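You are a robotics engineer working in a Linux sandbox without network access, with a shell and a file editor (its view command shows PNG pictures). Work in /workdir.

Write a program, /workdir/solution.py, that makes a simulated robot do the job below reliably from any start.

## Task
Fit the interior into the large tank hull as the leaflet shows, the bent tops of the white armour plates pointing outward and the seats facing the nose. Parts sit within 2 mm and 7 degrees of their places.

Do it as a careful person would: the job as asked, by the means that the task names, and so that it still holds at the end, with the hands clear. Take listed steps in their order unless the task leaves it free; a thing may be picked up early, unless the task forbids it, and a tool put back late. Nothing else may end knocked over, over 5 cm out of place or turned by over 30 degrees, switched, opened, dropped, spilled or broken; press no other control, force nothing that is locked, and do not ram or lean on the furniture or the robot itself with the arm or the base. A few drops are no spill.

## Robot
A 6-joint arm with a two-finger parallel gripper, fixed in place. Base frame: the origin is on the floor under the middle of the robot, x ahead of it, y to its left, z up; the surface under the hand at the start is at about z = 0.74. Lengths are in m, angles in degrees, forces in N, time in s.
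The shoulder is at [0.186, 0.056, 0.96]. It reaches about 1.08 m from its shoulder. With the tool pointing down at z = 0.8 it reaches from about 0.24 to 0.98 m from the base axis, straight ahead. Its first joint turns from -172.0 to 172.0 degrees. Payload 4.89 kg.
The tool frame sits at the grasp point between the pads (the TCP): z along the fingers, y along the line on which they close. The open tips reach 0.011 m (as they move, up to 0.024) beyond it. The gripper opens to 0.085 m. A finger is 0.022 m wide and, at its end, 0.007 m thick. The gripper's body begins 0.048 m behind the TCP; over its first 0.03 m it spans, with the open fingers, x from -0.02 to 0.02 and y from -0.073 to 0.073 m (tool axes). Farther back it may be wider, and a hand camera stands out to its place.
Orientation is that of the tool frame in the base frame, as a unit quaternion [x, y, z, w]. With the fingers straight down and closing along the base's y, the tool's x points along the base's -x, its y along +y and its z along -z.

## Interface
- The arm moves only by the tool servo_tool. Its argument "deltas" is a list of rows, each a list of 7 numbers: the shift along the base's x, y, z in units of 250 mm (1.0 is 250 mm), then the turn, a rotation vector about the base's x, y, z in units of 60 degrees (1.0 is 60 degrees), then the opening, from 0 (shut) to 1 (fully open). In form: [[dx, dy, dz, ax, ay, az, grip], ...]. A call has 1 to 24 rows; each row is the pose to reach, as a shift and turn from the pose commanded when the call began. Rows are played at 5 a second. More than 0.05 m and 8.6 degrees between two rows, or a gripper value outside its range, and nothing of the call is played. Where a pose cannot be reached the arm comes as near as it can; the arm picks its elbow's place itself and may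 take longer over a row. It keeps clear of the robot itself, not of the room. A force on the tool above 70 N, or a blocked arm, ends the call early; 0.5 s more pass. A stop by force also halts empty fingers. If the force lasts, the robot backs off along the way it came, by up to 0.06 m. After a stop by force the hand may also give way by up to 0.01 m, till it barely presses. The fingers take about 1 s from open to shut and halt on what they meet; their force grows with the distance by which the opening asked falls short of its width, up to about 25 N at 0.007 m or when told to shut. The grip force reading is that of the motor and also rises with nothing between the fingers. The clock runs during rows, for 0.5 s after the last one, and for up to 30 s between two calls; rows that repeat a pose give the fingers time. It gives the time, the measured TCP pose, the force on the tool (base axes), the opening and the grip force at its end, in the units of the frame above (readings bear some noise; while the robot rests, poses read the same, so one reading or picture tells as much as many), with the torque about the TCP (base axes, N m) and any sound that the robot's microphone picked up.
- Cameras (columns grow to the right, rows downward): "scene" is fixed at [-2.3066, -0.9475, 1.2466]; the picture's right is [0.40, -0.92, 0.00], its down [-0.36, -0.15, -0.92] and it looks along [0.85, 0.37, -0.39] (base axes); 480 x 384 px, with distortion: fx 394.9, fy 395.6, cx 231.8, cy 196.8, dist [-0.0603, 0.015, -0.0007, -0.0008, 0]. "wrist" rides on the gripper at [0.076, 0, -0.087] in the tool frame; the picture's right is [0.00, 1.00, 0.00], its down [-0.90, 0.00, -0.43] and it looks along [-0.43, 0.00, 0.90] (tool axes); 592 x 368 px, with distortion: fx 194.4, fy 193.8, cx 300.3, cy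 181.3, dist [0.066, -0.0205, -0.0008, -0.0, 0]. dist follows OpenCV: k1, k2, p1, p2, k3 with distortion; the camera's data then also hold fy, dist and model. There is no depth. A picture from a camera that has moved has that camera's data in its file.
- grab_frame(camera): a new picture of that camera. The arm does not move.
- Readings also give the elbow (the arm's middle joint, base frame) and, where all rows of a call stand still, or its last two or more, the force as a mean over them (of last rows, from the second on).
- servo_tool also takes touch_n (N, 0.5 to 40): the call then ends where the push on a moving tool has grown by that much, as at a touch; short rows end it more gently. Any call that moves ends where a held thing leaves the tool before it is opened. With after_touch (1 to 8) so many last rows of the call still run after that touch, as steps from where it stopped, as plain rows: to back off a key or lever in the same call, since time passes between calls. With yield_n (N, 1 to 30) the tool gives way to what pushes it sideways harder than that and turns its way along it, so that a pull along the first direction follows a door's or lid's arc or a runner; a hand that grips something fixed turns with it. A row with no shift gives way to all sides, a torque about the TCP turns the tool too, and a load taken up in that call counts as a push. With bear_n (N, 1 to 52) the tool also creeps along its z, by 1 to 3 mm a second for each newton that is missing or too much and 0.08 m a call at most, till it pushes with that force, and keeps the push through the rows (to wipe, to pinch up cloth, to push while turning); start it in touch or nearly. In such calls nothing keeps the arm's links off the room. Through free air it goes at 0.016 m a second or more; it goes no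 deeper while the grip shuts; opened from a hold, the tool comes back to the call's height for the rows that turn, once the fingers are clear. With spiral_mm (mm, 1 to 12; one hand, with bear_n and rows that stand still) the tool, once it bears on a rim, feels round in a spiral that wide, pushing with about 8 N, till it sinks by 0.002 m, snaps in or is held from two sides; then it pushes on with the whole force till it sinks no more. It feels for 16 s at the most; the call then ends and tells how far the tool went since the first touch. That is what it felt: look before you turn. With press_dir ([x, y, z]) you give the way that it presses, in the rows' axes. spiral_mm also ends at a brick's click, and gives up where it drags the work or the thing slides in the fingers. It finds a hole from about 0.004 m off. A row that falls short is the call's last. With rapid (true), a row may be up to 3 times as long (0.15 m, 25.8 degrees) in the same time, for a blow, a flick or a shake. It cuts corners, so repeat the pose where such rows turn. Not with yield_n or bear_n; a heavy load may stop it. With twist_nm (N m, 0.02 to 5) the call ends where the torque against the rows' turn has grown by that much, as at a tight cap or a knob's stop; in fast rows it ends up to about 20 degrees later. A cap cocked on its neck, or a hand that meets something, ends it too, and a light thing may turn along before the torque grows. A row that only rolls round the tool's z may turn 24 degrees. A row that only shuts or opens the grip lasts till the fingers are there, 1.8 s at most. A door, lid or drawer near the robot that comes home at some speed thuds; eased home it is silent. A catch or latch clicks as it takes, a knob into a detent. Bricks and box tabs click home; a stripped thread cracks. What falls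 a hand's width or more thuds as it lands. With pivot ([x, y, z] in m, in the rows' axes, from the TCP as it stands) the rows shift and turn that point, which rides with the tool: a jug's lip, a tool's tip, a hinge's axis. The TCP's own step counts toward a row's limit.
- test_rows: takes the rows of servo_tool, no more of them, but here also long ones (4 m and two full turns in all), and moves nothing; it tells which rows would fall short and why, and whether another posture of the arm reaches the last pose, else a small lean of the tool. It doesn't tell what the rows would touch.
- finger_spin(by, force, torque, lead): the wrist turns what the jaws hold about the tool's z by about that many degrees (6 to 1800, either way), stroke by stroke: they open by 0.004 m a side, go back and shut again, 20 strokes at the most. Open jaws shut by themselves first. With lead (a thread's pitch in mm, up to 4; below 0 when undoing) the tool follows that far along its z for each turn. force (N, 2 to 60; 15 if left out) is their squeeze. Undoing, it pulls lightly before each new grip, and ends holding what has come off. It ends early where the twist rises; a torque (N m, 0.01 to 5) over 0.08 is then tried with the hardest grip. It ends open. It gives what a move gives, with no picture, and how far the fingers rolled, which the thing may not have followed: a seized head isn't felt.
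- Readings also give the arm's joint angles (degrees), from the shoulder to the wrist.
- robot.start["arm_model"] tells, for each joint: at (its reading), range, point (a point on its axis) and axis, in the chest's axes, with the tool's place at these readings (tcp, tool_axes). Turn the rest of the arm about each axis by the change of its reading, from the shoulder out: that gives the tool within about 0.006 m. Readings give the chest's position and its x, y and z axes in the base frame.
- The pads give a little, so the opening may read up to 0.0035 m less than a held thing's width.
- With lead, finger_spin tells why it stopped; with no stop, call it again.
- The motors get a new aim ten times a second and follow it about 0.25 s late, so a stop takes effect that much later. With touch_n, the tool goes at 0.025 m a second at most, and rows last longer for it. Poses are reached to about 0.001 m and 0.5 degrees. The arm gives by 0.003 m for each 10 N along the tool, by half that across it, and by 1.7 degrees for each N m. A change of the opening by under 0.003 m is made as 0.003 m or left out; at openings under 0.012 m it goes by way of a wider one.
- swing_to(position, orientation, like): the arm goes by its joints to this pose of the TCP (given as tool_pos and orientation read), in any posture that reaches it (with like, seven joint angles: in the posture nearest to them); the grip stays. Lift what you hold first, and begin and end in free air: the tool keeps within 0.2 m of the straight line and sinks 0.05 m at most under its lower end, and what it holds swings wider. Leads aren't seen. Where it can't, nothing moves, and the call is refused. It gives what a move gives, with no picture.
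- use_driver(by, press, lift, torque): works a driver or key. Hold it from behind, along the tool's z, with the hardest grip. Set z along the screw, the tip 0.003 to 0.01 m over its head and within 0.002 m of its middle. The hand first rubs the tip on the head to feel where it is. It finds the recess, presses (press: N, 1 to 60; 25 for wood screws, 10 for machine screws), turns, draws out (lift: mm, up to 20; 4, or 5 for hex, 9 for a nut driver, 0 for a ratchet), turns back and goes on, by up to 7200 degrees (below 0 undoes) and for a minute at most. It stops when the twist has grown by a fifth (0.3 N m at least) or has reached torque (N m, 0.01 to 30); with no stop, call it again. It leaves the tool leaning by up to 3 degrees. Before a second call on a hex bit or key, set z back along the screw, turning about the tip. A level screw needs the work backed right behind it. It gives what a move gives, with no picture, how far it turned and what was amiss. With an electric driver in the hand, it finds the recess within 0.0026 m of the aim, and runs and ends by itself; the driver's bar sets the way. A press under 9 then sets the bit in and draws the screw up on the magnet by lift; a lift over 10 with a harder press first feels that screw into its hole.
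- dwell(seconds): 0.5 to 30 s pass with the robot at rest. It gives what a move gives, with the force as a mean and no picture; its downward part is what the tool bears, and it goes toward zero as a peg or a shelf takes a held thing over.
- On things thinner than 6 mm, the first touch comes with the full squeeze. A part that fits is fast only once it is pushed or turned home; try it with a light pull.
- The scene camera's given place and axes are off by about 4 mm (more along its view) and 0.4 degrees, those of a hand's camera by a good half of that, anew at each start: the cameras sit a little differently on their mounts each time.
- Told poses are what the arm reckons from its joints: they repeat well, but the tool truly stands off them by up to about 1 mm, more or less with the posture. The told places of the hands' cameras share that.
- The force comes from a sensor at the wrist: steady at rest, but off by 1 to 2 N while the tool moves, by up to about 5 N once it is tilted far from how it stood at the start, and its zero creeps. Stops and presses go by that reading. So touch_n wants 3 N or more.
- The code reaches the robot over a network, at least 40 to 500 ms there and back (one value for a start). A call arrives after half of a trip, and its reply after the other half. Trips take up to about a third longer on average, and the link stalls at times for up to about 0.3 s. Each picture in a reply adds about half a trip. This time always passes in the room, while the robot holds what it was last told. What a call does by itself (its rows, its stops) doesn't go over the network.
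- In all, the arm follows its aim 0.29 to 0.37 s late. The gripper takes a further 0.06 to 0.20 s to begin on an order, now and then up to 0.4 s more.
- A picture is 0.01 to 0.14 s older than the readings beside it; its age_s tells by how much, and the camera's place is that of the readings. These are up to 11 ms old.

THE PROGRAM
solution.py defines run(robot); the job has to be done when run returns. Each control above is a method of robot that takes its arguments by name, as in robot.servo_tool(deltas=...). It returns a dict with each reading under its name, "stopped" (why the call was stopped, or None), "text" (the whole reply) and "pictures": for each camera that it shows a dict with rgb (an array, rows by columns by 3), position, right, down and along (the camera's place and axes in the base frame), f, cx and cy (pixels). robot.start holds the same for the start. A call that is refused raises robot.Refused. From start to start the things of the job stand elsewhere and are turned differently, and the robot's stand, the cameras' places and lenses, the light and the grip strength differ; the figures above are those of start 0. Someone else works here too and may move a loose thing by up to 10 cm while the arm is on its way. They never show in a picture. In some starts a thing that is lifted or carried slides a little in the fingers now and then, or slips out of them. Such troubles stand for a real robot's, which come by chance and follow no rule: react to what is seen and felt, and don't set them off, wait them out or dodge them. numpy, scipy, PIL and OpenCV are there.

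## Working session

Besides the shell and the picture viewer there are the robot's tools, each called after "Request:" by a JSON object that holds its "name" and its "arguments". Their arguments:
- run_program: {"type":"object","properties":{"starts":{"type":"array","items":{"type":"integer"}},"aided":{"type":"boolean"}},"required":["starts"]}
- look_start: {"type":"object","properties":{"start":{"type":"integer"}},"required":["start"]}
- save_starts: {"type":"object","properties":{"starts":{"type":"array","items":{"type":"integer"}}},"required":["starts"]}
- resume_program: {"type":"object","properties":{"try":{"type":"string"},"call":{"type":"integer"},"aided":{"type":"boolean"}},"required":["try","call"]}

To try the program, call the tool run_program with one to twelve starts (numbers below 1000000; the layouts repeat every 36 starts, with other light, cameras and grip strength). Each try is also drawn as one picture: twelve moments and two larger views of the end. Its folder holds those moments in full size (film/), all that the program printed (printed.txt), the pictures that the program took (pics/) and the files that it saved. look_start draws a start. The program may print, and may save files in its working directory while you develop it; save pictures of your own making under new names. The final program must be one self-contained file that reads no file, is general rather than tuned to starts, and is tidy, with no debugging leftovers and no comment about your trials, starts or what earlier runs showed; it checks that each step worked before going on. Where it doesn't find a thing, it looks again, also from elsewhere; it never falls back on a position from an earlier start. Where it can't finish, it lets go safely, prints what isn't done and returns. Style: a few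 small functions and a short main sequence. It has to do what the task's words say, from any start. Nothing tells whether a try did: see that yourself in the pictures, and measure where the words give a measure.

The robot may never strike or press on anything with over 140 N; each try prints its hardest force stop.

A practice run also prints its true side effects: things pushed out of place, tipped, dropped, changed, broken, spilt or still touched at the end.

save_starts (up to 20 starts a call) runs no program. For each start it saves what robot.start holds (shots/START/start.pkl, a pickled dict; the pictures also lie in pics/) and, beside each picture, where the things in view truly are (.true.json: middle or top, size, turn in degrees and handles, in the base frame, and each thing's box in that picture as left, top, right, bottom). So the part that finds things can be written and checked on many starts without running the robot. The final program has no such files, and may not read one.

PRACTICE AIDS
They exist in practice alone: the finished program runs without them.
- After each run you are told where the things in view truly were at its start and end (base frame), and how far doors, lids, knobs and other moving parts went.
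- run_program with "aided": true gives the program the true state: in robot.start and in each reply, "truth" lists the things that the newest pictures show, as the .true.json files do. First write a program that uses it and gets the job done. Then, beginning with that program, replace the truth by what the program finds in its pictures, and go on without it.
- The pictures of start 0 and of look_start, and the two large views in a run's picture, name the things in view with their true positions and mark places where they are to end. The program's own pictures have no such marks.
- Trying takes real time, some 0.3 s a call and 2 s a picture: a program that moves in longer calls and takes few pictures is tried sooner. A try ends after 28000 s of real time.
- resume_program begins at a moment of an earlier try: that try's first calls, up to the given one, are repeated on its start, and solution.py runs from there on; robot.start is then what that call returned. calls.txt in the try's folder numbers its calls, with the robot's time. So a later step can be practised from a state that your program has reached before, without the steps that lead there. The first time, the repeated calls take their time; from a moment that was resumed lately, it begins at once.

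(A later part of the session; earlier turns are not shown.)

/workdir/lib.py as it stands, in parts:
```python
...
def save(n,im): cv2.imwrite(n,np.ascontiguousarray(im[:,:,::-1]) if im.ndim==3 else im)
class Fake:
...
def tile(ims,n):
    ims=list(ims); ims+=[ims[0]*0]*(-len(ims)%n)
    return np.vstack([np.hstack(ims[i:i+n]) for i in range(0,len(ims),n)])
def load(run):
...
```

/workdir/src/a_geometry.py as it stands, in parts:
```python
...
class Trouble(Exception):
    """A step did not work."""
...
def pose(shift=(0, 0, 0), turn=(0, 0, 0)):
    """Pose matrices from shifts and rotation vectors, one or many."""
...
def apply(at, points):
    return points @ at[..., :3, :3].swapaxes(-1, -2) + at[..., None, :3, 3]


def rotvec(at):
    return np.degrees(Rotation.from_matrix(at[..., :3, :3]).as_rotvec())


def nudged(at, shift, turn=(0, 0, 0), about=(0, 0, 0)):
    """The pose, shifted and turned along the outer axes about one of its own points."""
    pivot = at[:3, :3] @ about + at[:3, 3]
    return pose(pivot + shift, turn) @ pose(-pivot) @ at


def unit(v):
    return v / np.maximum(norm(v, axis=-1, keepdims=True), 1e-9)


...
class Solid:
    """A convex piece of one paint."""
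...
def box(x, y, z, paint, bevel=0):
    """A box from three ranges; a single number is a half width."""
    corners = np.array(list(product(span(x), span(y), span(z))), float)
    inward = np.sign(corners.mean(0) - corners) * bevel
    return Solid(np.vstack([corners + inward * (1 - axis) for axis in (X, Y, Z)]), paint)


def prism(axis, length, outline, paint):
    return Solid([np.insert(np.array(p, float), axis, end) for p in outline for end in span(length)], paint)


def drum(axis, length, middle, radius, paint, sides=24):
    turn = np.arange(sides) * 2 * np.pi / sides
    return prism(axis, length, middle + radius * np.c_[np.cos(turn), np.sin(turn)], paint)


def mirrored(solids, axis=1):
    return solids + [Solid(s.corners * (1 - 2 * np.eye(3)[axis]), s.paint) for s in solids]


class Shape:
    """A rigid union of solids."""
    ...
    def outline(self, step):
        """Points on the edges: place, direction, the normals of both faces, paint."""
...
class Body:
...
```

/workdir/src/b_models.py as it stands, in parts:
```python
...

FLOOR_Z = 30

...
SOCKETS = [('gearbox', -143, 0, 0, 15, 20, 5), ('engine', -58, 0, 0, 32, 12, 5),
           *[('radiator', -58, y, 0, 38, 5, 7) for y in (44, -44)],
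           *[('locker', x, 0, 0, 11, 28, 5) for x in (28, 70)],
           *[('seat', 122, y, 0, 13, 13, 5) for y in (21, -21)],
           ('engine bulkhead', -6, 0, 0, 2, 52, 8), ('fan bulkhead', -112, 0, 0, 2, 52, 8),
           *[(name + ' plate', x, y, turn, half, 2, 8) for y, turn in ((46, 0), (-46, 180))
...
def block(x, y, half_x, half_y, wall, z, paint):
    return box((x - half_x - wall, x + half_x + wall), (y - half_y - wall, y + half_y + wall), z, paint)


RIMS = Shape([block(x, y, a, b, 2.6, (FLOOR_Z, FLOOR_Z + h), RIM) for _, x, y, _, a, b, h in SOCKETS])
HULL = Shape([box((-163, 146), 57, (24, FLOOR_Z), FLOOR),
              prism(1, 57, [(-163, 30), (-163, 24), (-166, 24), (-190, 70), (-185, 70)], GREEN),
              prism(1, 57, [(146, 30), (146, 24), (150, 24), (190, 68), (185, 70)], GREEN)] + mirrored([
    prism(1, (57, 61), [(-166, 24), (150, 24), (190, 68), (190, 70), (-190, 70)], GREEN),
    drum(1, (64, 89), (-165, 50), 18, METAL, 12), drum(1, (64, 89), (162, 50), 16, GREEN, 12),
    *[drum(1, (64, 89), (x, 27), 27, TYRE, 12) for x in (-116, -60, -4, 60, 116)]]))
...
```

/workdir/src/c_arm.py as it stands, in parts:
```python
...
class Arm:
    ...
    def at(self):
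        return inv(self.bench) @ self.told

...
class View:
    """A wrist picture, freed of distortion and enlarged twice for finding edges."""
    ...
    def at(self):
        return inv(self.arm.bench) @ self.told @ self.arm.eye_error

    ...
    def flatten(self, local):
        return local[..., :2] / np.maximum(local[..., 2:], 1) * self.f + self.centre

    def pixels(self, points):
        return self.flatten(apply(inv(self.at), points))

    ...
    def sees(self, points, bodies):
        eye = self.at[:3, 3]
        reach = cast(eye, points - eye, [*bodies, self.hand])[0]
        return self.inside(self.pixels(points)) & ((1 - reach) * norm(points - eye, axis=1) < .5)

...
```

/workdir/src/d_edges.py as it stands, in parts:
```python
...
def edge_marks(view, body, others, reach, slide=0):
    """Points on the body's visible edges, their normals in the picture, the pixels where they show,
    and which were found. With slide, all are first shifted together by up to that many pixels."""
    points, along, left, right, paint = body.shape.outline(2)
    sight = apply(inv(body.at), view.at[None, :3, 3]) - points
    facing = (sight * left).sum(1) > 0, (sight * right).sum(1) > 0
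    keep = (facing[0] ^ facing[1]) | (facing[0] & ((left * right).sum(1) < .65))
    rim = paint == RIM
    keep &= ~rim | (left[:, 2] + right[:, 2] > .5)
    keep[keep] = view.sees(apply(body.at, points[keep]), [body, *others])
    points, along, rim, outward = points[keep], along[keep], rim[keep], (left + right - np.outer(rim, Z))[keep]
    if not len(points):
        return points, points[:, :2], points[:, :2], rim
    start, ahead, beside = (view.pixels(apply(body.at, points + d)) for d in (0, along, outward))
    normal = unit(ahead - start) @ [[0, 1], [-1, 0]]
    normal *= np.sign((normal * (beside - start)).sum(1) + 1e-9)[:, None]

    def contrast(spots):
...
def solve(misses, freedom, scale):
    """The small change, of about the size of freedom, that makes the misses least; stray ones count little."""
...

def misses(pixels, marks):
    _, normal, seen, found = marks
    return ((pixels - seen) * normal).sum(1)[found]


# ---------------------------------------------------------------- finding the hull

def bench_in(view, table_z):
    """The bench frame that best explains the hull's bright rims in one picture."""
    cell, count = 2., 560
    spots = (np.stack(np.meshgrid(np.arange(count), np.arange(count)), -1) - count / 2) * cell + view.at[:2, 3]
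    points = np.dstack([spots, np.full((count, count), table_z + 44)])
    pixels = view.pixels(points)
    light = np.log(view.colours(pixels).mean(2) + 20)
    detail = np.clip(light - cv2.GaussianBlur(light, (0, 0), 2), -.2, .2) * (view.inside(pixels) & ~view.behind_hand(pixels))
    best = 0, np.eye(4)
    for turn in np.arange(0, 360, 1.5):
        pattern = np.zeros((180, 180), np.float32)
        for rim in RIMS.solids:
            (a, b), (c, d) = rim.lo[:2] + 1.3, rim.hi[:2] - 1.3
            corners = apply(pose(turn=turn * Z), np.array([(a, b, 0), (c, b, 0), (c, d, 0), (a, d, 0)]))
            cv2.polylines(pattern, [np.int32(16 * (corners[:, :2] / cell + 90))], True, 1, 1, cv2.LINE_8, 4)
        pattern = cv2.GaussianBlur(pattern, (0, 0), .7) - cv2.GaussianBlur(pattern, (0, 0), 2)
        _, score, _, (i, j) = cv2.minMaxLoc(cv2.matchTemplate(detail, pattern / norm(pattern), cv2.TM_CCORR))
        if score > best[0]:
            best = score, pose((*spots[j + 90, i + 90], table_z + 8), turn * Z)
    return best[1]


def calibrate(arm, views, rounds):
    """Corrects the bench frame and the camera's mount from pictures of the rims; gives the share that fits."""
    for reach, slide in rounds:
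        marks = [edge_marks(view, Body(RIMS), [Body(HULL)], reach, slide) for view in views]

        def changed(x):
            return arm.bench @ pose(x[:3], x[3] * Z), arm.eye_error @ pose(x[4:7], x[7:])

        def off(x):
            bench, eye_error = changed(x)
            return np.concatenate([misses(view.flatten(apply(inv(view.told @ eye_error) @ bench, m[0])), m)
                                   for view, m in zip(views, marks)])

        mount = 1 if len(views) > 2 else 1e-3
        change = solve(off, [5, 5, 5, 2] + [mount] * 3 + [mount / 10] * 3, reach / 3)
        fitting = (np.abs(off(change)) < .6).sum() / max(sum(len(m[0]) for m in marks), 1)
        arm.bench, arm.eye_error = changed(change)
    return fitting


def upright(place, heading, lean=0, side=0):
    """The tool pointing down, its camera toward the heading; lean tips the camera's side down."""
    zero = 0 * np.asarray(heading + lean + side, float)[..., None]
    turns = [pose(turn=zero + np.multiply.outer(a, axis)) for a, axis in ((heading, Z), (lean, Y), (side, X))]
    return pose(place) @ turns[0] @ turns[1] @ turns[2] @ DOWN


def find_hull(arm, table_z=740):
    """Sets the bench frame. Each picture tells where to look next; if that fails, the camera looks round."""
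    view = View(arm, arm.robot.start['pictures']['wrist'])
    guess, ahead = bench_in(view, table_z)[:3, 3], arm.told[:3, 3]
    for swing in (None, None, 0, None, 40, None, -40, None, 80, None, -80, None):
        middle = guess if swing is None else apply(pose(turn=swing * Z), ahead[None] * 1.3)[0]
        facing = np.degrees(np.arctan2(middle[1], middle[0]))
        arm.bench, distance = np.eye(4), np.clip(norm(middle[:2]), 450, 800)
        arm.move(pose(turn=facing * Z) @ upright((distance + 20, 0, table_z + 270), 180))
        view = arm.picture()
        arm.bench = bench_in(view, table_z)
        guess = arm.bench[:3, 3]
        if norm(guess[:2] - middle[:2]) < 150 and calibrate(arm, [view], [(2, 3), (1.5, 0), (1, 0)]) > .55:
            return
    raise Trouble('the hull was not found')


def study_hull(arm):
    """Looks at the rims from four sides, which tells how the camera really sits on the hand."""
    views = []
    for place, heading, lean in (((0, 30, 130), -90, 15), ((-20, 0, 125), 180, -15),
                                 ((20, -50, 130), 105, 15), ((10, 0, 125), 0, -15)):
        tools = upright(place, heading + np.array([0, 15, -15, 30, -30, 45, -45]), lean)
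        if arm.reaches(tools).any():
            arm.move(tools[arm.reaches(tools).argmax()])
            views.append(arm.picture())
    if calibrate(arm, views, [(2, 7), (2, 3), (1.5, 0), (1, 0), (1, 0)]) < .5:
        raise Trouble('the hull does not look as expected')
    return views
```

```bash
cd /workdir && python3 - <<'E'
import re
s=open('src/d_edges.py').read()
a=s.index('def misses(pixels, marks)'); b=s.index('# ---------------------------------------------------------------- finding the hull')
s=s[:a]+'''def misses(pixels, marks):
    _, normal, seen, found = marks
    return ((pixels - seen) * normal).sum(1)[found]


def fit_edges(views, body, others, rounds, freedom=(3, 3, 3, 5, 5, 5), axes=np.eye(3)):
    """The body moved onto its edges in the pictures, the share of them that fits, and their marks."""
    for reach, slide in rounds:
        marks = [edge_marks(view, body, others, reach, slide) for view in views]

        def moved(x):
            return nudged(body.at, axes @ x[:3], axes @ x[3:], body.shape.middle)

        def off(x):
            return np.concatenate([misses(view.pixels(apply(moved(x), m[0])), m) for view, m in zip(views, marks)])

        change = solve(off, freedom, reach / 3)
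        share = (np.abs(off(change)) < .6).sum() / max(sum(len(m[0]) for m in marks), 1)
        body = Body(body.shape, moved(change))
    return body, share, marks


'''+s[b:]
a=s.index('def calibrate('); b=s.index('def upright(')
s=s[:a]+'''def find_rims(view):
    """Where the rims show in one picture, the share of their edges that fits, and the marks."""
    best = None, -1, None
    for z in (0, -4, 4, -8, 8):
        rounds = (3, 9), (3, 2), (2, 0), (1, 0)
        fit = fit_edges([view], Body(RIMS, pose(z * Z)), [Body(HULL)], rounds, (5, 5, 5, .2, .2, 1))
        best = max(best, fit, key=lambda f: f[1])
        if best[1] > .75:
            break
    return best


def calibrate(arm, views, bench_freedom):
    """Corrects the bench frame and the camera's mount from pictures of the rims."""
    marks = [(view, found[0]) for view in views for _, share, found in [find_rims(view)] if share > .6]
    if len(marks) < 3:
        raise Trouble('the hull does not look as expected')

    def changed(x):
        return arm.bench @ pose(x[:3], x[3] * Z), arm.eye_error @ pose(x[4:7], x[7:])

    def off(x):
        bench, eye_error = changed(x)
        return np.concatenate([misses(view.flatten(apply(inv(view.told @ eye_error) @ bench, m[0])), m)
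                               for view, m in marks]) / 10

    for _ in range(2):
        arm.bench, arm.eye_error = changed(solve(off, [*bench_freedom, 3, 3, 5, .3, .3, .3], 1))
    return off(np.zeros(10)).std() * 10, len(marks)


'''+s[b:]
open('src/d_edges.py','w').write(s)
E
cat >> lib.py <<'E'
def load6():
    L=pickle.load(open('runs/006_start0/log.pkl','rb'))
    st=pickle.load(open('shots/0/start.pkl','rb')); arm=Arm(Fake(st)); views=[View(arm,l['pictures']['wrist']) for l in L]
    arm.bench=pose((445.48,-516.19,748),-135*Z)
    return arm,views
def true_bench(run,T):
    t=[t for t in T if t['name']=='engine bulkhead'][0]; b=pose((0,0,748),-135*Z)
    p=np.array(t['centre'])*1000-b[:3,:3]@(245,25,0); uv=np.round(p@b[:3,:3]/10)*10; b[:2,3]=(b[:3,:3]@uv)[:2]; return b
E
cat > t.py <<'E'
from lib import *
for run in ('007_start1','007_start13','007_start15'):
    arm,views,log,extra=load(run)
    arm.eye_error=np.eye(4); arm.bench=np.eye(4); arm.bench=bench_in(views[0],740)
    t=time.time()
    for v in views[:5]:
        b,share,m=find_rims(v); print(' ',b.at[:3,3],rotvec(b.at),round(share,2),len(m[0][0]))
    print(time.time()-t)
    tb=true_bench(run,sum([v.truth for v in views],[])); print(tb[:3,3])
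    print(calibrate(arm,views[:5],(5,5,5,2)),arm.bench[:3,3],rotvec(arm.bench),arm.eye_error[:3,3],rotvec(arm.eye_error))
E
python3 t.py
```

```text
  [ -1.13 -10.16  -7.19] [-0.32  0.66 -0.06] 0.89 123
  [-2.25  2.5  -5.7 ] [ 0.04  0.12 -0.18] 0.96 771
  [-0.11 -2.1  -7.26] [-0.13 -0.02 -0.19] 0.95 706
  [ 0.03 -6.11 -5.69] [-0.13 -0.1  -0.17] 0.97 664
  [-3.53 -2.03 -7.26] [-0.03 -0.06 -0.21] 0.9 776
3.187303066253662
[ 410.12 -622.25  748.  ]
(np.float64(0.2923728662690778), 5) [ 410.14 -621.85  746.67] [  -0.     -0.   -134.94] [-0.45 -0.48 -6.15] [ 0.03  0.07 -0.23]
  [-0.68  0.44 -1.63] [-0.05 -0.15  0.08] 0.96 1252
  [-1.23  1.03 -1.67] [-0.01 -0.09  0.06] 0.97 1266
  [-1.32  1.79 -1.6 ] [0.   0.14 0.1 ] 0.94 1124
  [-0.96  1.8  -1.66] [0.1  0.05 0.09] 0.98 1092
  [-0.58  1.15 -1.76] [ 0.01 -0.23  0.07] 0.95 1208
1.274907112121582
[ 551.54 -622.25  748.  ]
(np.float64(0.19835911245856572), 5) [ 551.2  -622.29  746.16] [  -0.     -0.   -134.97] [-0.65 -0.12  0.17] [-0.11  0.11  0.1 ]
  [-1.18  0.16 -4.84] [-0.09 -0.22 -0.37] 0.91 1249
  [-2.13  1.99 -4.97] [-0.19 -0.15 -0.36] 0.92 1201
  [-2.58  0.1  -5.37] [-0.19  0.33 -0.34] 0.95 914
  [-2.1  -0.24 -4.83] [ 0.02 -0.04 -0.33] 0.94 1113
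  [-1.83  1.38 -5.37] [ 0.03 -0.27 -0.35] 0.94 1084
2.0028979778289795
[ 374.77 -516.19  748.  ]
(np.float64(0.225299925768063), 5) [ 374.19 -516.1   745.4 ] [  -0.     -0.   -135.11] [-0.44 -0.03 -2.84] [-0.24  0.26 -0.15]
```

```bash
cd /workdir && cat > t.py <<'E'
from lib import *
arm,views,log,extra=load('007_start1')
print([(l[0],len(l[1].get('deltas',[])),l[2].get('stopped')) for l in log[:8]]); print(views[0].at)
save('v/a.png',tile([cv2.resize(v.fine,(592,368),interpolation=cv2.INTER_AREA) for v in views[:4]],2))
E
python3 t.py
```

```text
[('start', 0, None), ('servo_tool', 10, None), ('grab_frame', 0, None), ('servo_tool', 6, None), ('grab_frame', 0, None), ('servo_tool', 13, None), ('grab_frame', 0, None), ('servo_tool', 12, None)]
[[ -0.95   0.29   0.14  82.51]
 [  0.33   0.85   0.41 -61.85]
 [ -0.     0.43  -0.9  354.05]
 [  0.     0.     0.     1.  ]]
```

View /workdir/v/a.png

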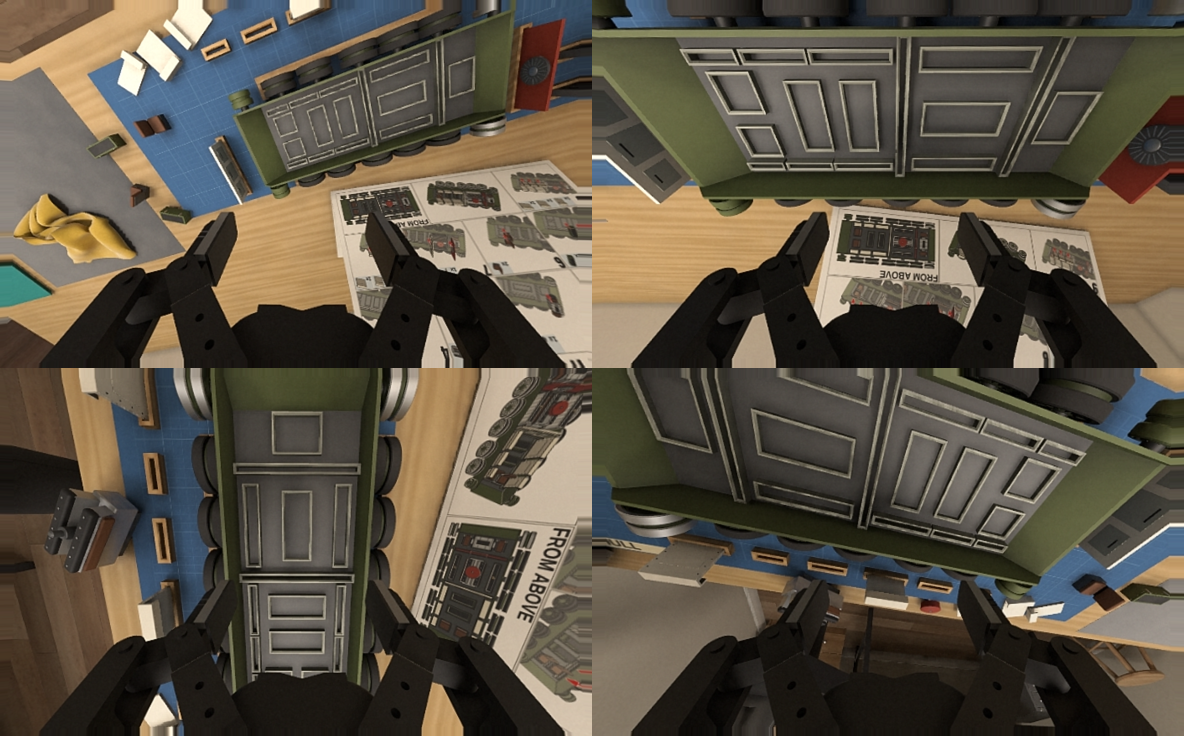

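```bash
cd /workdir && python3 - <<'E'
s=open('src/b_models.py').read()
s=s.replace("FLOOR_Z = 30","FLOOR_Z = 28")
s=s.replace("""RIMS = Shape([block(x, y, a, b, 2.6, (FLOOR_Z, FLOOR_Z + h), RIM) for _, x, y, _, a, b, h in SOCKETS])
HULL = Shape([box((-163, 146), 57, (24, FLOOR_Z), FLOOR),
              prism(1, 57, [(-163, 30), (-163, 24), (-166, 24), (-190, 70), (-185, 70)], GREEN),
              prism(1, 57, [(146, 30), (146, 24), (150, 24), (190, 68), (185, 70)], GREEN)] + mirrored([""",
"""RIMS = [block(x, y, a, b, 2.6, (FLOOR_Z, FLOOR_Z + h), RIM) for _, x, y, _, a, b, h in SOCKETS]
HULL = Shape([*RIMS, box((-163, 146), 57, (24, FLOOR_Z), FLOOR),
              prism(1, 57, [(-163, 28), (-163, 24), (-166, 24), (-190, 70), (-185, 70)], GREEN),
              prism(1, 57, [(146, 28), (146, 24), (150, 24), (190, 68), (185, 70)], GREEN)] + mirrored([""")
open('src/b_models.py','w').write(s)
s=open('src/d_edges.py').read()
s=s.replace("""    keep &= ~rim | (left[:, 2] + right[:, 2] > .5)
""","""    if rim.any():
        keep &= rim & (left[:, 2] + right[:, 2] > .5)
""")
s=s.replace("Body(RIMS, pose(z * Z)), [Body(HULL)]","Body(HULL, pose(z * Z)), []").replace("RIMS.solids","RIMS").replace("table_z + 44","table_z + 42")
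s=s.replace("calibrate(arm, [view], [(2, 3), (1.5, 0), (1, 0)]) > .55","find_rims(view)[1] > .6")
s=s.replace("""    if calibrate(arm, views, [(2, 7), (2, 3), (1.5, 0), (1, 0), (1, 0)]) < .5:
        raise Trouble('the hull does not look as expected')
""","""    calibrate(arm, views, (5, 5, 1.5, 2))
""")
open('src/d_edges.py','w').write(s)
E
cat > t.py <<'E'
from lib import *
for run in ('007_start1','007_start13','007_start15'):
    arm,views,log,extra=load(run)
    arm.eye_error=np.eye(4); arm.bench=np.eye(4); arm.bench=bench_in(views[0],740)
    t=time.time()
    b,share,m=find_rims(views[0]); print(' ',b.at[:3,3],rotvec(b.at),round(share,2),len(m[0][0]))
    tb=true_bench(run,sum([v.truth for v in views],[])); print(tb[:3,3])
    print(calibrate(arm,views[1:5],(5,5,1.5,2)),arm.bench[:3,3],rotvec(arm.bench),arm.eye_error[:3,3],rotvec(arm.eye_error),time.time()-t)
arm,views=load6()
ok=[]
for i,v in enumerate(views):
    n=len(edge_marks(v,Body(HULL),[],2)[0])
    if n>500:
        b,share,m=find_rims(v); print(i,n,b.at[:3,3],rotvec(b.at),round(share,2)); ok.append(v)
print(calibrate(arm,ok,(5,5,.1,2)),arm.bench[:3,3],rotvec(arm.bench),arm.eye_error[:3,3],rotvec(arm.eye_error))
pickle.dump((arm.bench,arm.eye_error),open('cal6.pkl','wb'))
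E
python3 t.py
```

```text
  [-0.89  1.43 -4.34] [-0.15 -0.07 -0.19] 0.98 1266
[ 410.12 -622.25  748.  ]
(np.float64(0.1829355555308866), 4) [ 410.14 -621.83  748.62] [  -0.     -0.   -134.92] [-0.46 -0.56 -6.1 ] [ 0.01  0.08 -0.25] 3.047347068786621
  [ 0.73 -0.97  0.37] [-0.05 -0.16  0.08] 0.96 1252
[ 551.54 -622.25  748.  ]
(np.float64(0.18727267229316377), 4) [ 551.22 -622.29  748.2 ] [  -0.     -0.   -134.98] [-0.31 -0.01  0.17] [-0.08  0.01  0.07] 1.2795462608337402
  [-1.21  0.15 -2.74] [-0.1  -0.19 -0.38] 0.9 1266
[ 374.77 -516.19  748.  ]
(np.float64(0.20267753892884458), 4) [ 374.22 -516.1   747.52] [  -0.     -0.   -135.14] [ 0.03  0.28 -2.92] [-0.16  0.11 -0.16] 1.7674918174743652
0 1131 [-0.61 -3.81  1.87] [-0.18  0.26  0.01] 0.96
1 1028 [-4.03  0.74  1.67] [ 0.04  0.38 -0.03] 0.94
3 1087 [0.6  4.13 2.41] [ 0.22 -0.07  0.03] 0.98
4 1266 [0.68 4.13 2.21] [ 0.12 -0.15 -0.01] 0.96
5 955 [ 4.47 -0.48  1.97] [-0.17 -0.32 -0.02] 0.93
6 989 [-4.06  0.63  2.19] [ 0.09  0.16 -0.04] 0.95
7 1266 [-0.59 -4.12  2.37] [-0.3   0.18  0.04] 0.94
8 1179 [-0.45 -4.11  2.36] [-0.37  0.22 -0.02] 0.9
9 622 [-3.88  0.72  2.26] [ 0.06  0.06 -0.04] 0.99
10 1184 [ 4.23 -0.62  1.63] [-0.08 -0.27 -0.04] 0.96
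11 1202 [0.95 4.13 1.78] [ 0.09 -0.2   0.02] 0.97
49 501 [-0.26 -4.26  3.06] [-0.3   0.17  0.05] 0.97
51 552 [0.86 3.71 1.2 ] [ 0.16 -0.09 -0.01] 0.89
(np.float64(0.23869015104433375), 13) [ 445.45 -516.34  748.  ] [  -0.     -0.   -135.03] [-0.09  2.05  3.4 ] [-0.25 -0.17 -0.05]
```

```bash
cd /workdir && python3 - <<'E'
s=open('lib.py').read()
s=s.replace("    arm.bench=pose((445.48,-516.19,748),-135*Z)\n","    arm.bench,arm.eye_error=pickle.load(open('cal6.pkl','rb'))\n")
s+='''
def tpose(arm,t):
    c=apply(inv(arm.bench),np.array([t['centre']])*1000)[0]; return c,(t['yaw']+135+180)%360-180
def closest(views,c,k=6,maxrow=215):
    o=[]
    for i,v in enumerate(views):
        l=apply(inv(v.at),np.array([c],float))[0]; p=v.flatten(l)
        if l[2]>30 and 25<p[0]<567 and 15<p[1]<maxrow: o.append((l[2],i))
    return [i for _,i in sorted(o)[:k]]
def closeup(view,centre,half=45,n=440,gain=1.,bodies=(),others=()):
    """virtual camera aimed at centre; half in mm at that distance"""
    eye=view.at[:3,3]; c=np.array(centre,float); d=unit(c-eye); ex=np.cross(d,Z)
    ex=unit(ex if norm(ex)>.15 else view.at[:3,0]-d*(d@view.at[:3,0])); ey=np.cross(d,ex)
    g=((np.arange(n)+.5)/n*2-1)*half; P=c+g[None,:,None]*ex+g[:,None,None]*ey
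    sp=(2*view.pixels(P)+.5).astype(np.float32); im=cv2.remap(view.fine,sp[...,0],sp[...,1],cv2.INTER_CUBIC); im=(255*(im/255.)**(1/gain)).astype(np.uint8)
    for b in bodies:
        P,D,A,B,_=b.shape.outline(1.5); e=apply(inv(b.at),eye[None])[0]
        fa=((e-P)*A).sum(1)>0; fb=((e-P)*B).sum(1)>0
        k=(fa^fb)|((fa|fb)&((A*B).sum(1)<.65)); Pw=apply(b.at,P[k]); Pw=Pw[view.sees(Pw,[*bodies,*others])]-eye
        q=(np.c_[Pw@ex,Pw@ey]/(Pw@d)[:,None]*norm(c-eye)/half+1)/2*n-.5
        for a in q:
            if abs(a).max()<1e4: cv2.circle(im,tuple(np.round(a*16).astype(int).tolist()),12,(0,255,0),-1,cv2.LINE_AA,4)
    return im
'''
open('lib.py','w').write(s)
E
cat > t.py <<'E'
from lib import *
arm,views=load6()
T=json.load(open(glob.glob('shots/0/pics/*wrist.true.json')[0]))['things']
for t in T: c,y=tpose(arm,t); print(t['name'],c.round(1),y,t['tilt'],closest(views,c))
c,y=tpose(arm,T[0]); 
ims=[closeup(views[i],c,55,gain=1.5) for i in closest(views,c,8)]
save('v/a.png',tile(ims,4))
E
python3 t.py
```

```text
model gearbox [-395.1 -179.7   26. ] -88.0 0 [17, 16, 21, 12, 13, 14]
model engine [-337.9  -88.4   30. ] 153.0 0 [15, 14, 23, 44, 18, 17]
round air cleaner [ 208.  -126.3    6. ] -26.0 0 [35, 31, 30, 28, 48, 25]
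fan bulkhead [-244.6   24.8   27. ] 0.0 0 [18, 46, 3, 20, 45, 0]
engine bulkhead [244.7  25.   27. ] 0.0 0 [11, 48, 51, 8, 49, 50]
model radiator [-335.1   20.5   28. ] 0.0 0 [19, 44, 45, 18, 16, 47]
floor locker [388.2 120.6   8. ] -143.0 11 [40, 43, 51]
crew seat [449.2 -98.6  14. ] -47.0 0 [34, 35, 42, 40, 37, 38]
long inner armour plate [-190.  -159.8   28. ] -180.0 4 [17, 21, 22, 25, 13, 27]
medium inner armour plate [ 172.  -196.3    6. ] -121.0 90 [29, 28, 25, 9]
short inner armour plate [-223.3 -126.6    6. ] -72.0 90 [18, 46, 15, 17, 27, 23]
model radiator [-335.1   74.2   28. ] 0.0 0 [47, 44, 18, 16, 46, 0]
floor locker [448.3  61.9   2. ] -167.0 0 [41, 42, 40, 43, 36, 51]
crew seat [296.4  -1.1  22. ] -49.0 0 [50, 11, 8, 49, 51]
long inner armour plate [  39.8 -146.2   28. ] 0.0 4 [26, 31, 29, 9, 5, 27]
medium inner armour plate [-205.7   59.4    3. ] -77.0 78 [46, 3, 4, 47, 20, 22]
```

View /workdir/v/a.png

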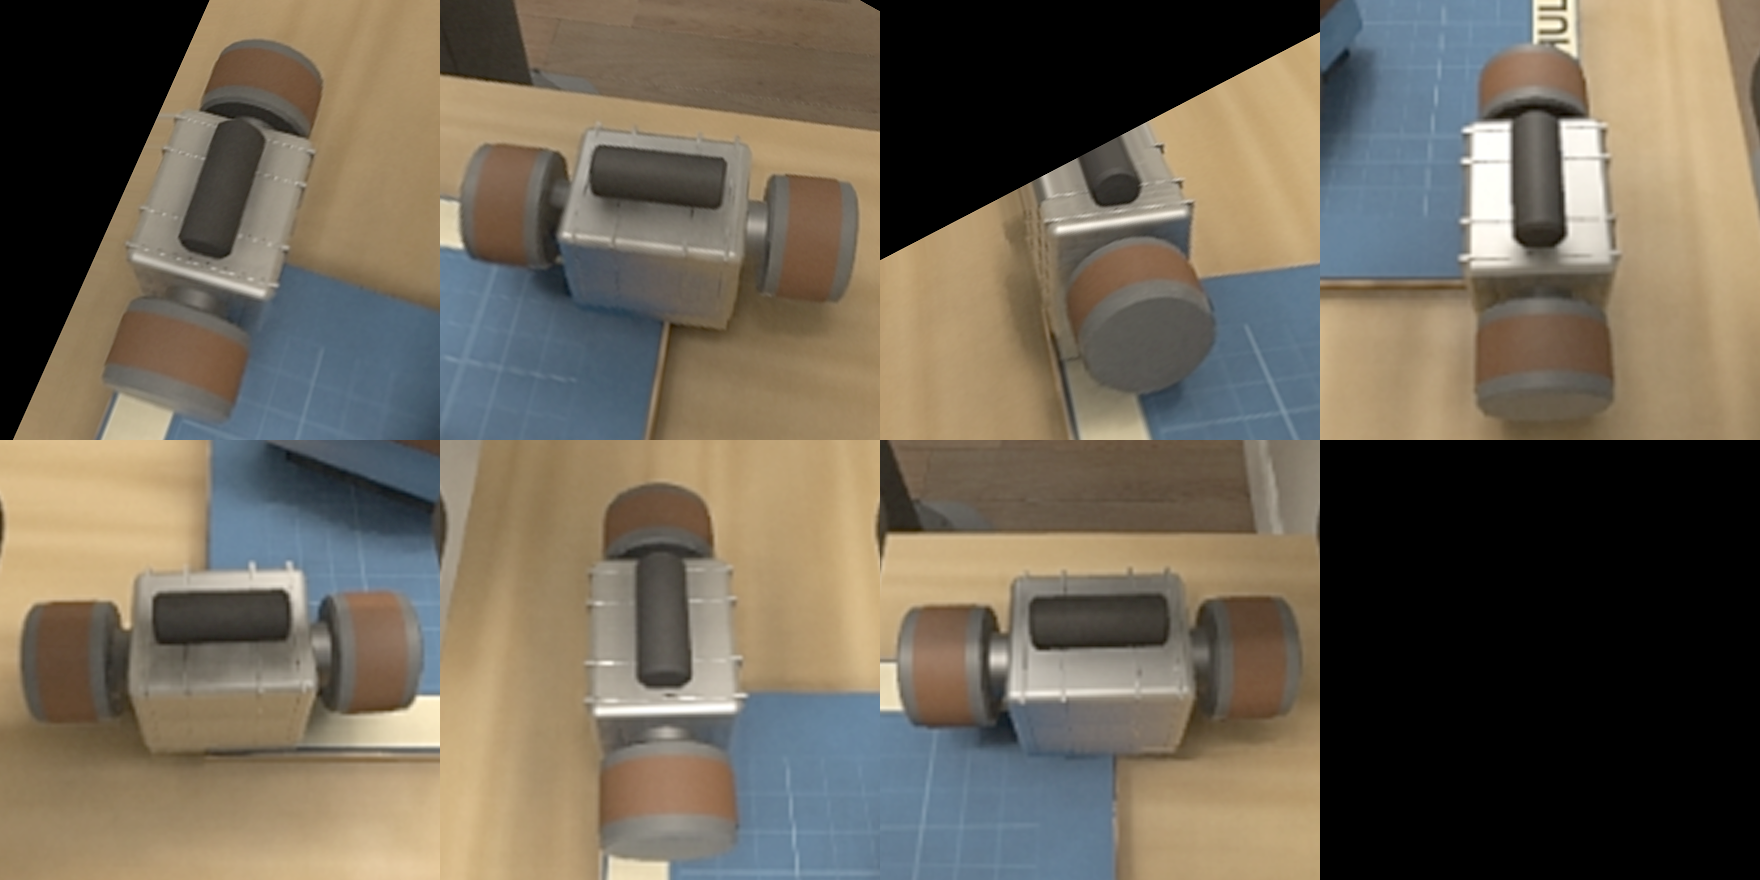

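```bash
cd /workdir && cat > fs.py <<'E'
from lib import *
from scipy.spatial import cKDTree
def fitshape(maker,P,free,inst,rounds=(3,2,2,1.5,1,1),others=(),pf=(3,3,3,5,5,5),sig=2):
    """inst: list of [views, pose]"""
    P=dict(P); free=free.split() if isinstance(free,str) else free
    for reach in rounds:
        sh=Shape(maker(**P)); base=sh.outline(2)[0]; tree=cKDTree(base)
        D=[]
        for k in free:
            o=Shape(maker(**{**P,k:P[k]+.01})).outline(2)[0]; d,i=cKDTree(o).query(base); D.append(np.where(d[:,None]<.05,(o[i]-base)/.01,0))
        D=np.array(D).reshape(len(free),len(base),3)
        M=[[edge_marks(v,Body(sh,at),list(others),reach) for v in vs] for vs,at in inst]
        I=[[tree.query(m[0])[1] if len(m[0]) else np.zeros(0,int) for m in ms] for ms in M]
        n=len(free)
        def mv(j,x): y=x[n+6*j:n+6*j+6]; return nudged(inst[j][1],y[:3],y[3:],sh.middle)
        def off(x):
            pts=base+np.tensordot(x[:n],D,1)
            return np.concatenate([misses(v.pixels(apply(mv(j,x),pts[i])),m) for j,(vs,_) in enumerate(inst) for v,m,i in zip(vs,M[j],I[j])])
        x=solve(off,[sig]*n+list(pf)*len(inst),reach/3); r=off(x)
        for j in range(len(inst)): inst[j][1]=mv(j,x)
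        for k,d in zip(free,x): P[k]+=d
    print({k:round(float(P[k]),2) for k in free},'share %.2f'%((abs(r)<.6).sum()/sum(len(m[0]) for ms in M for m in ms)),'med %.2f'%np.median(abs(r)))
    for _,at in inst: print('  ',at[:3,3],rotvec(at))
    return P
def show(maker,P,inst,half,k=4,gain=1.5,n=440,raw=False):
    sh=Shape(maker(**P)); ims=[]
    for vs,at in inst:
        b=Body(sh,at); ims+=[closeup(v,b.middle,half,n,gain,[b]) for v in vs[:k]]
        if raw: ims+=[closeup(v,b.middle,half,n,gain) for v in vs[:k]]
    return ims
E
cat > t.py <<'E'
from fs import *
arm,views=load6()
def gearbox(a,b,h,cl,cz,cr,dz,dr,y0,y1,y2,y3,ar):
    return [box(a, b, (0, h), METAL), drum(1, cl, (0, cz), cr, DARK, 16)] + mirrored([
        drum(1, (b, y0), (0, dz), ar, METAL, 12), drum(1, (y0, y1), (0, dz), dr, GREY),
        drum(1, (y1, y2), (0, dz), dr+.3, BROWN), drum(1, (y2, y3), (0, dz), dr, GREY)])
P=dict(a=15,b=20,h=42,cl=15,cz=46,cr=6,dz=26,dr=15,y0=25,y1=29,y2=42,y3=46,ar=7)
inst=[[[views[i] for i in (21,12,13,14,15,17,16)],pose((-395.1,-179.7,0),-88*Z)]]
P=fitshape(gearbox,P,list(P),inst,(4,3,3,2,2,1.5,1,1),pf=(3,3,.01,.01,.01,3))
ims=show(gearbox,P,inst,55,4)
c=(-337.9,-88.4,30); ims+=[closeup(views[i],c,55,gain=1.8) for i in closest(views,c,8)]
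save('v/a.png',tile(ims,4))
E
python3 t.py
```

```text
{'a': 15.24, 'b': 20.68, 'h': 39.99, 'cl': 14.38, 'cz': 45.07, 'cr': 5.97, 'dz': 26.06, 'dr': 14.94, 'y0': 26.96, 'y1': 26.93, 'y2': 42.01, 'y3': 45.24, 'ar': 8.03} share 0.79 med 0.24
   [-394.89 -179.01    0.  ] [ -0.    -0.01 -87.94]
```

View /workdir/v/a.png

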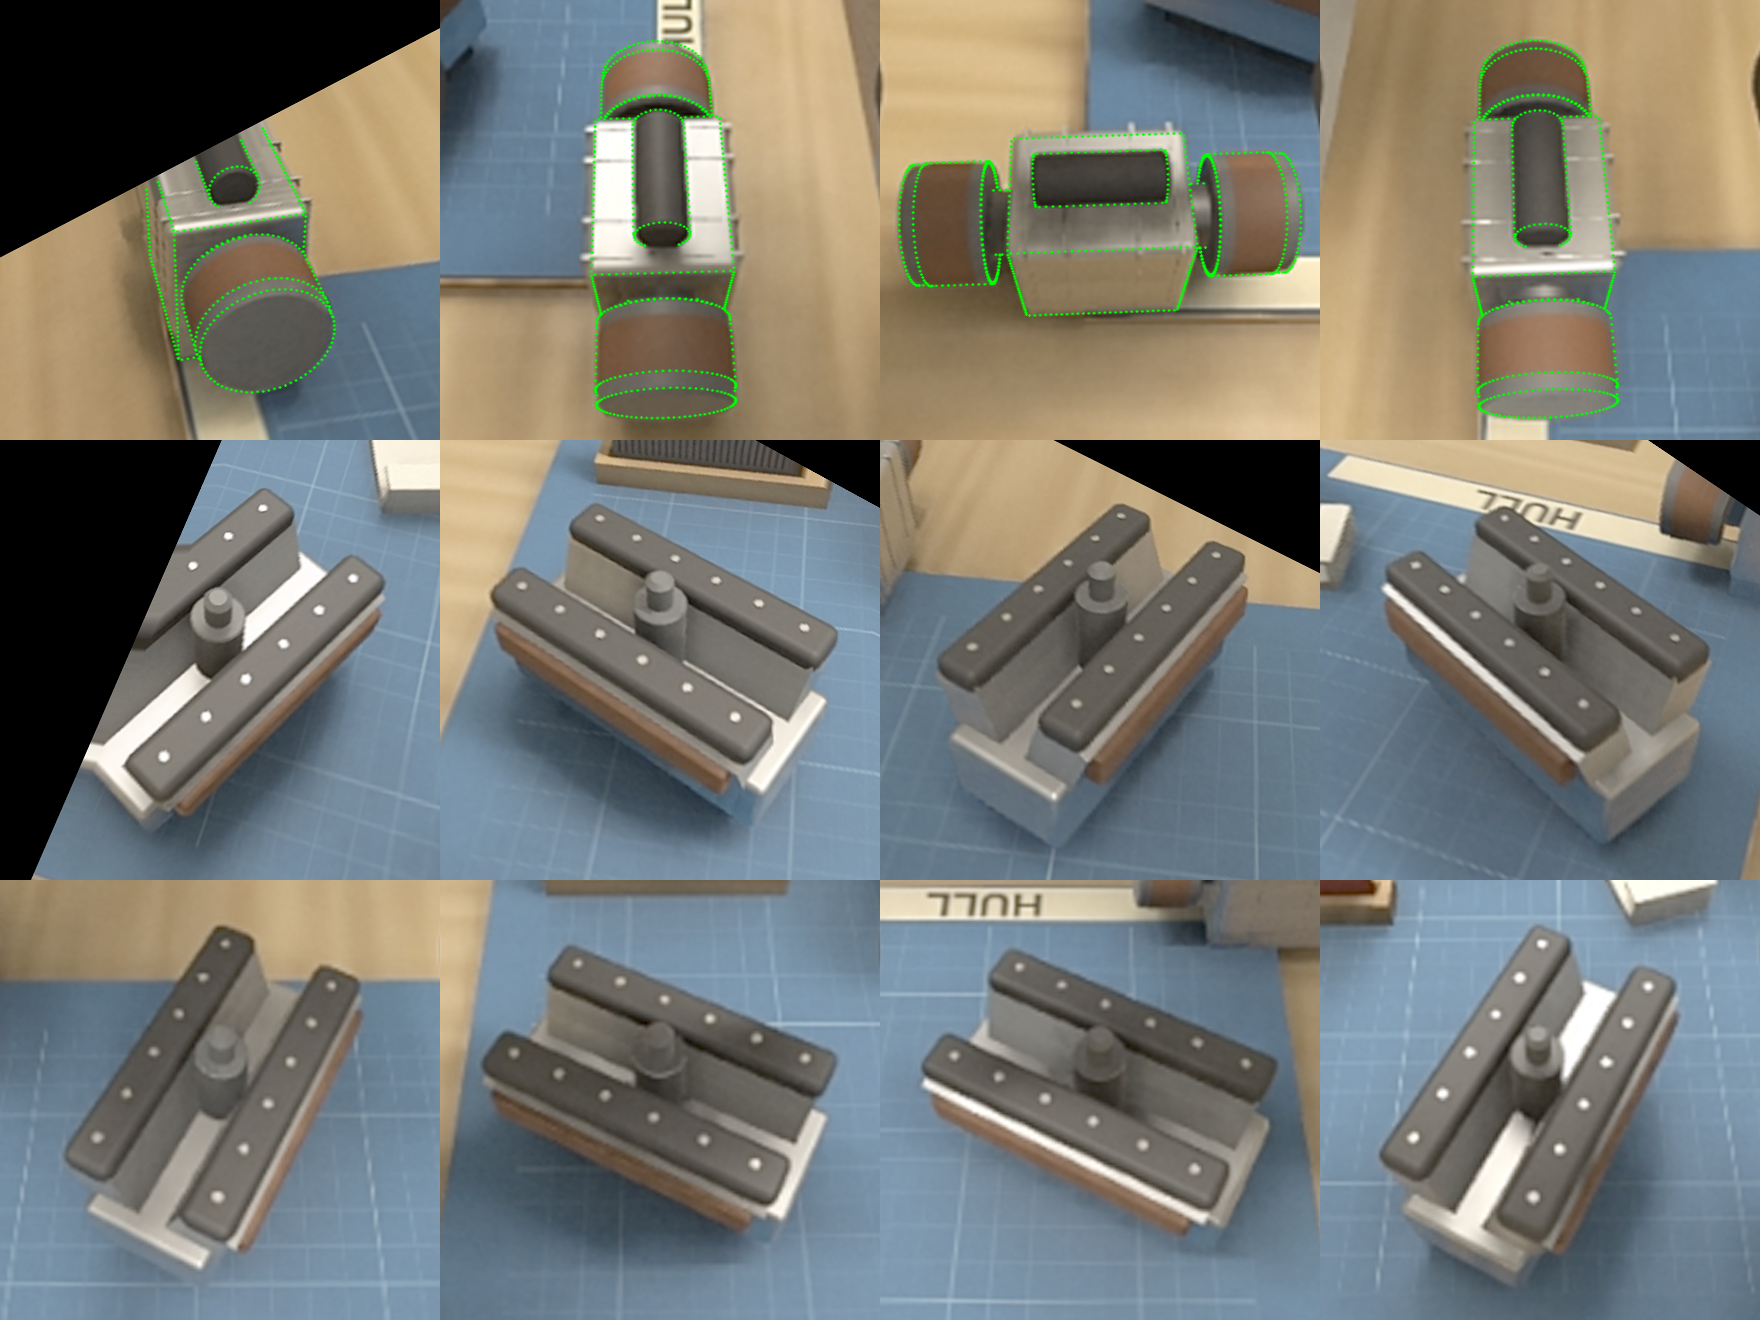

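```bash
cd /workdir && cat > t.py <<'E'
from fs import *
arm,views=load6()
def turned(solids,at): return [Solid(apply(at,s.corners),s.paint) for s in solids]
def engine(ca,cb,c0,c1,pr,pz,qr,qz,bl,bw,bh,by,ba,hl,hw,hh,el,ey,ez,er):
    return [box(32, 12, (0, c0), DARK), box(ca, cb, (c0, c1), METAL),
               drum(2, (c1, pz), (0, 0), pr, DARK, 16), drum(2, (pz, qz), (0, 0), qr, GREY, 12)] + mirrored(
        turned([box(bl,bw,(-3,bh),METAL),box(hl,hw,(bh,bh+hh),DARK,1.01)],pose((0,by,30),-ba*X))+[drum(0,el,(ey,ez),er,BROWN,12)])
P=dict(ca=40,cb=16,c0=8,c1=30,pr=6,pz=54,qr=3,qz=61,bl=36,bw=6.5,bh=18,by=9,ba=17,hl=36,hw=5.5,hh=5,el=34,ey=20,ez=38,er=3)
c=(-337.9,-88.4,30)
inst=[[[views[i] for i in (14,23,44,18,17,15,16,19,20,12,13,21)],pose((-337.9,-88.4,0),153*Z)]]
P=fitshape(engine,P,list(P),inst,(4,3,3,2,2,1.5,1,1),pf=(3,3,.01,.01,.01,3))
inst[0][0]=[views[i] for i in (14,23,17,12)]
ims=show(engine,P,inst,55,4,gain=1.8,raw=True)
for c,h in (((208,-126.3,6),28),):
    ims+=[closeup(views[i],c,h,gain=1.3) for i in closest(views,c,4)]
save('v/a.png',tile(ims,4))
E
python3 t.py
```

```text
{'ca': 39.43, 'cb': 15.44, 'c0': 8.52, 'c1': 28.92, 'pr': 6.04, 'pz': 51.58, 'qr': 3.03, 'qz': 58.87, 'bl': 35.15, 'bw': 5.2, 'bh': 14.36, 'by': 9.25, 'ba': 15.8, 'hl': 35.5, 'hw': 5.78, 'hh': 6.52, 'el': 32.38, 'ey': 17.33, 'ez': 35.35, 'er': 5.98} share 0.76 med 0.27
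   [-338.04  -87.97   -0.  ] [  0.02   0.01 152.71]
```

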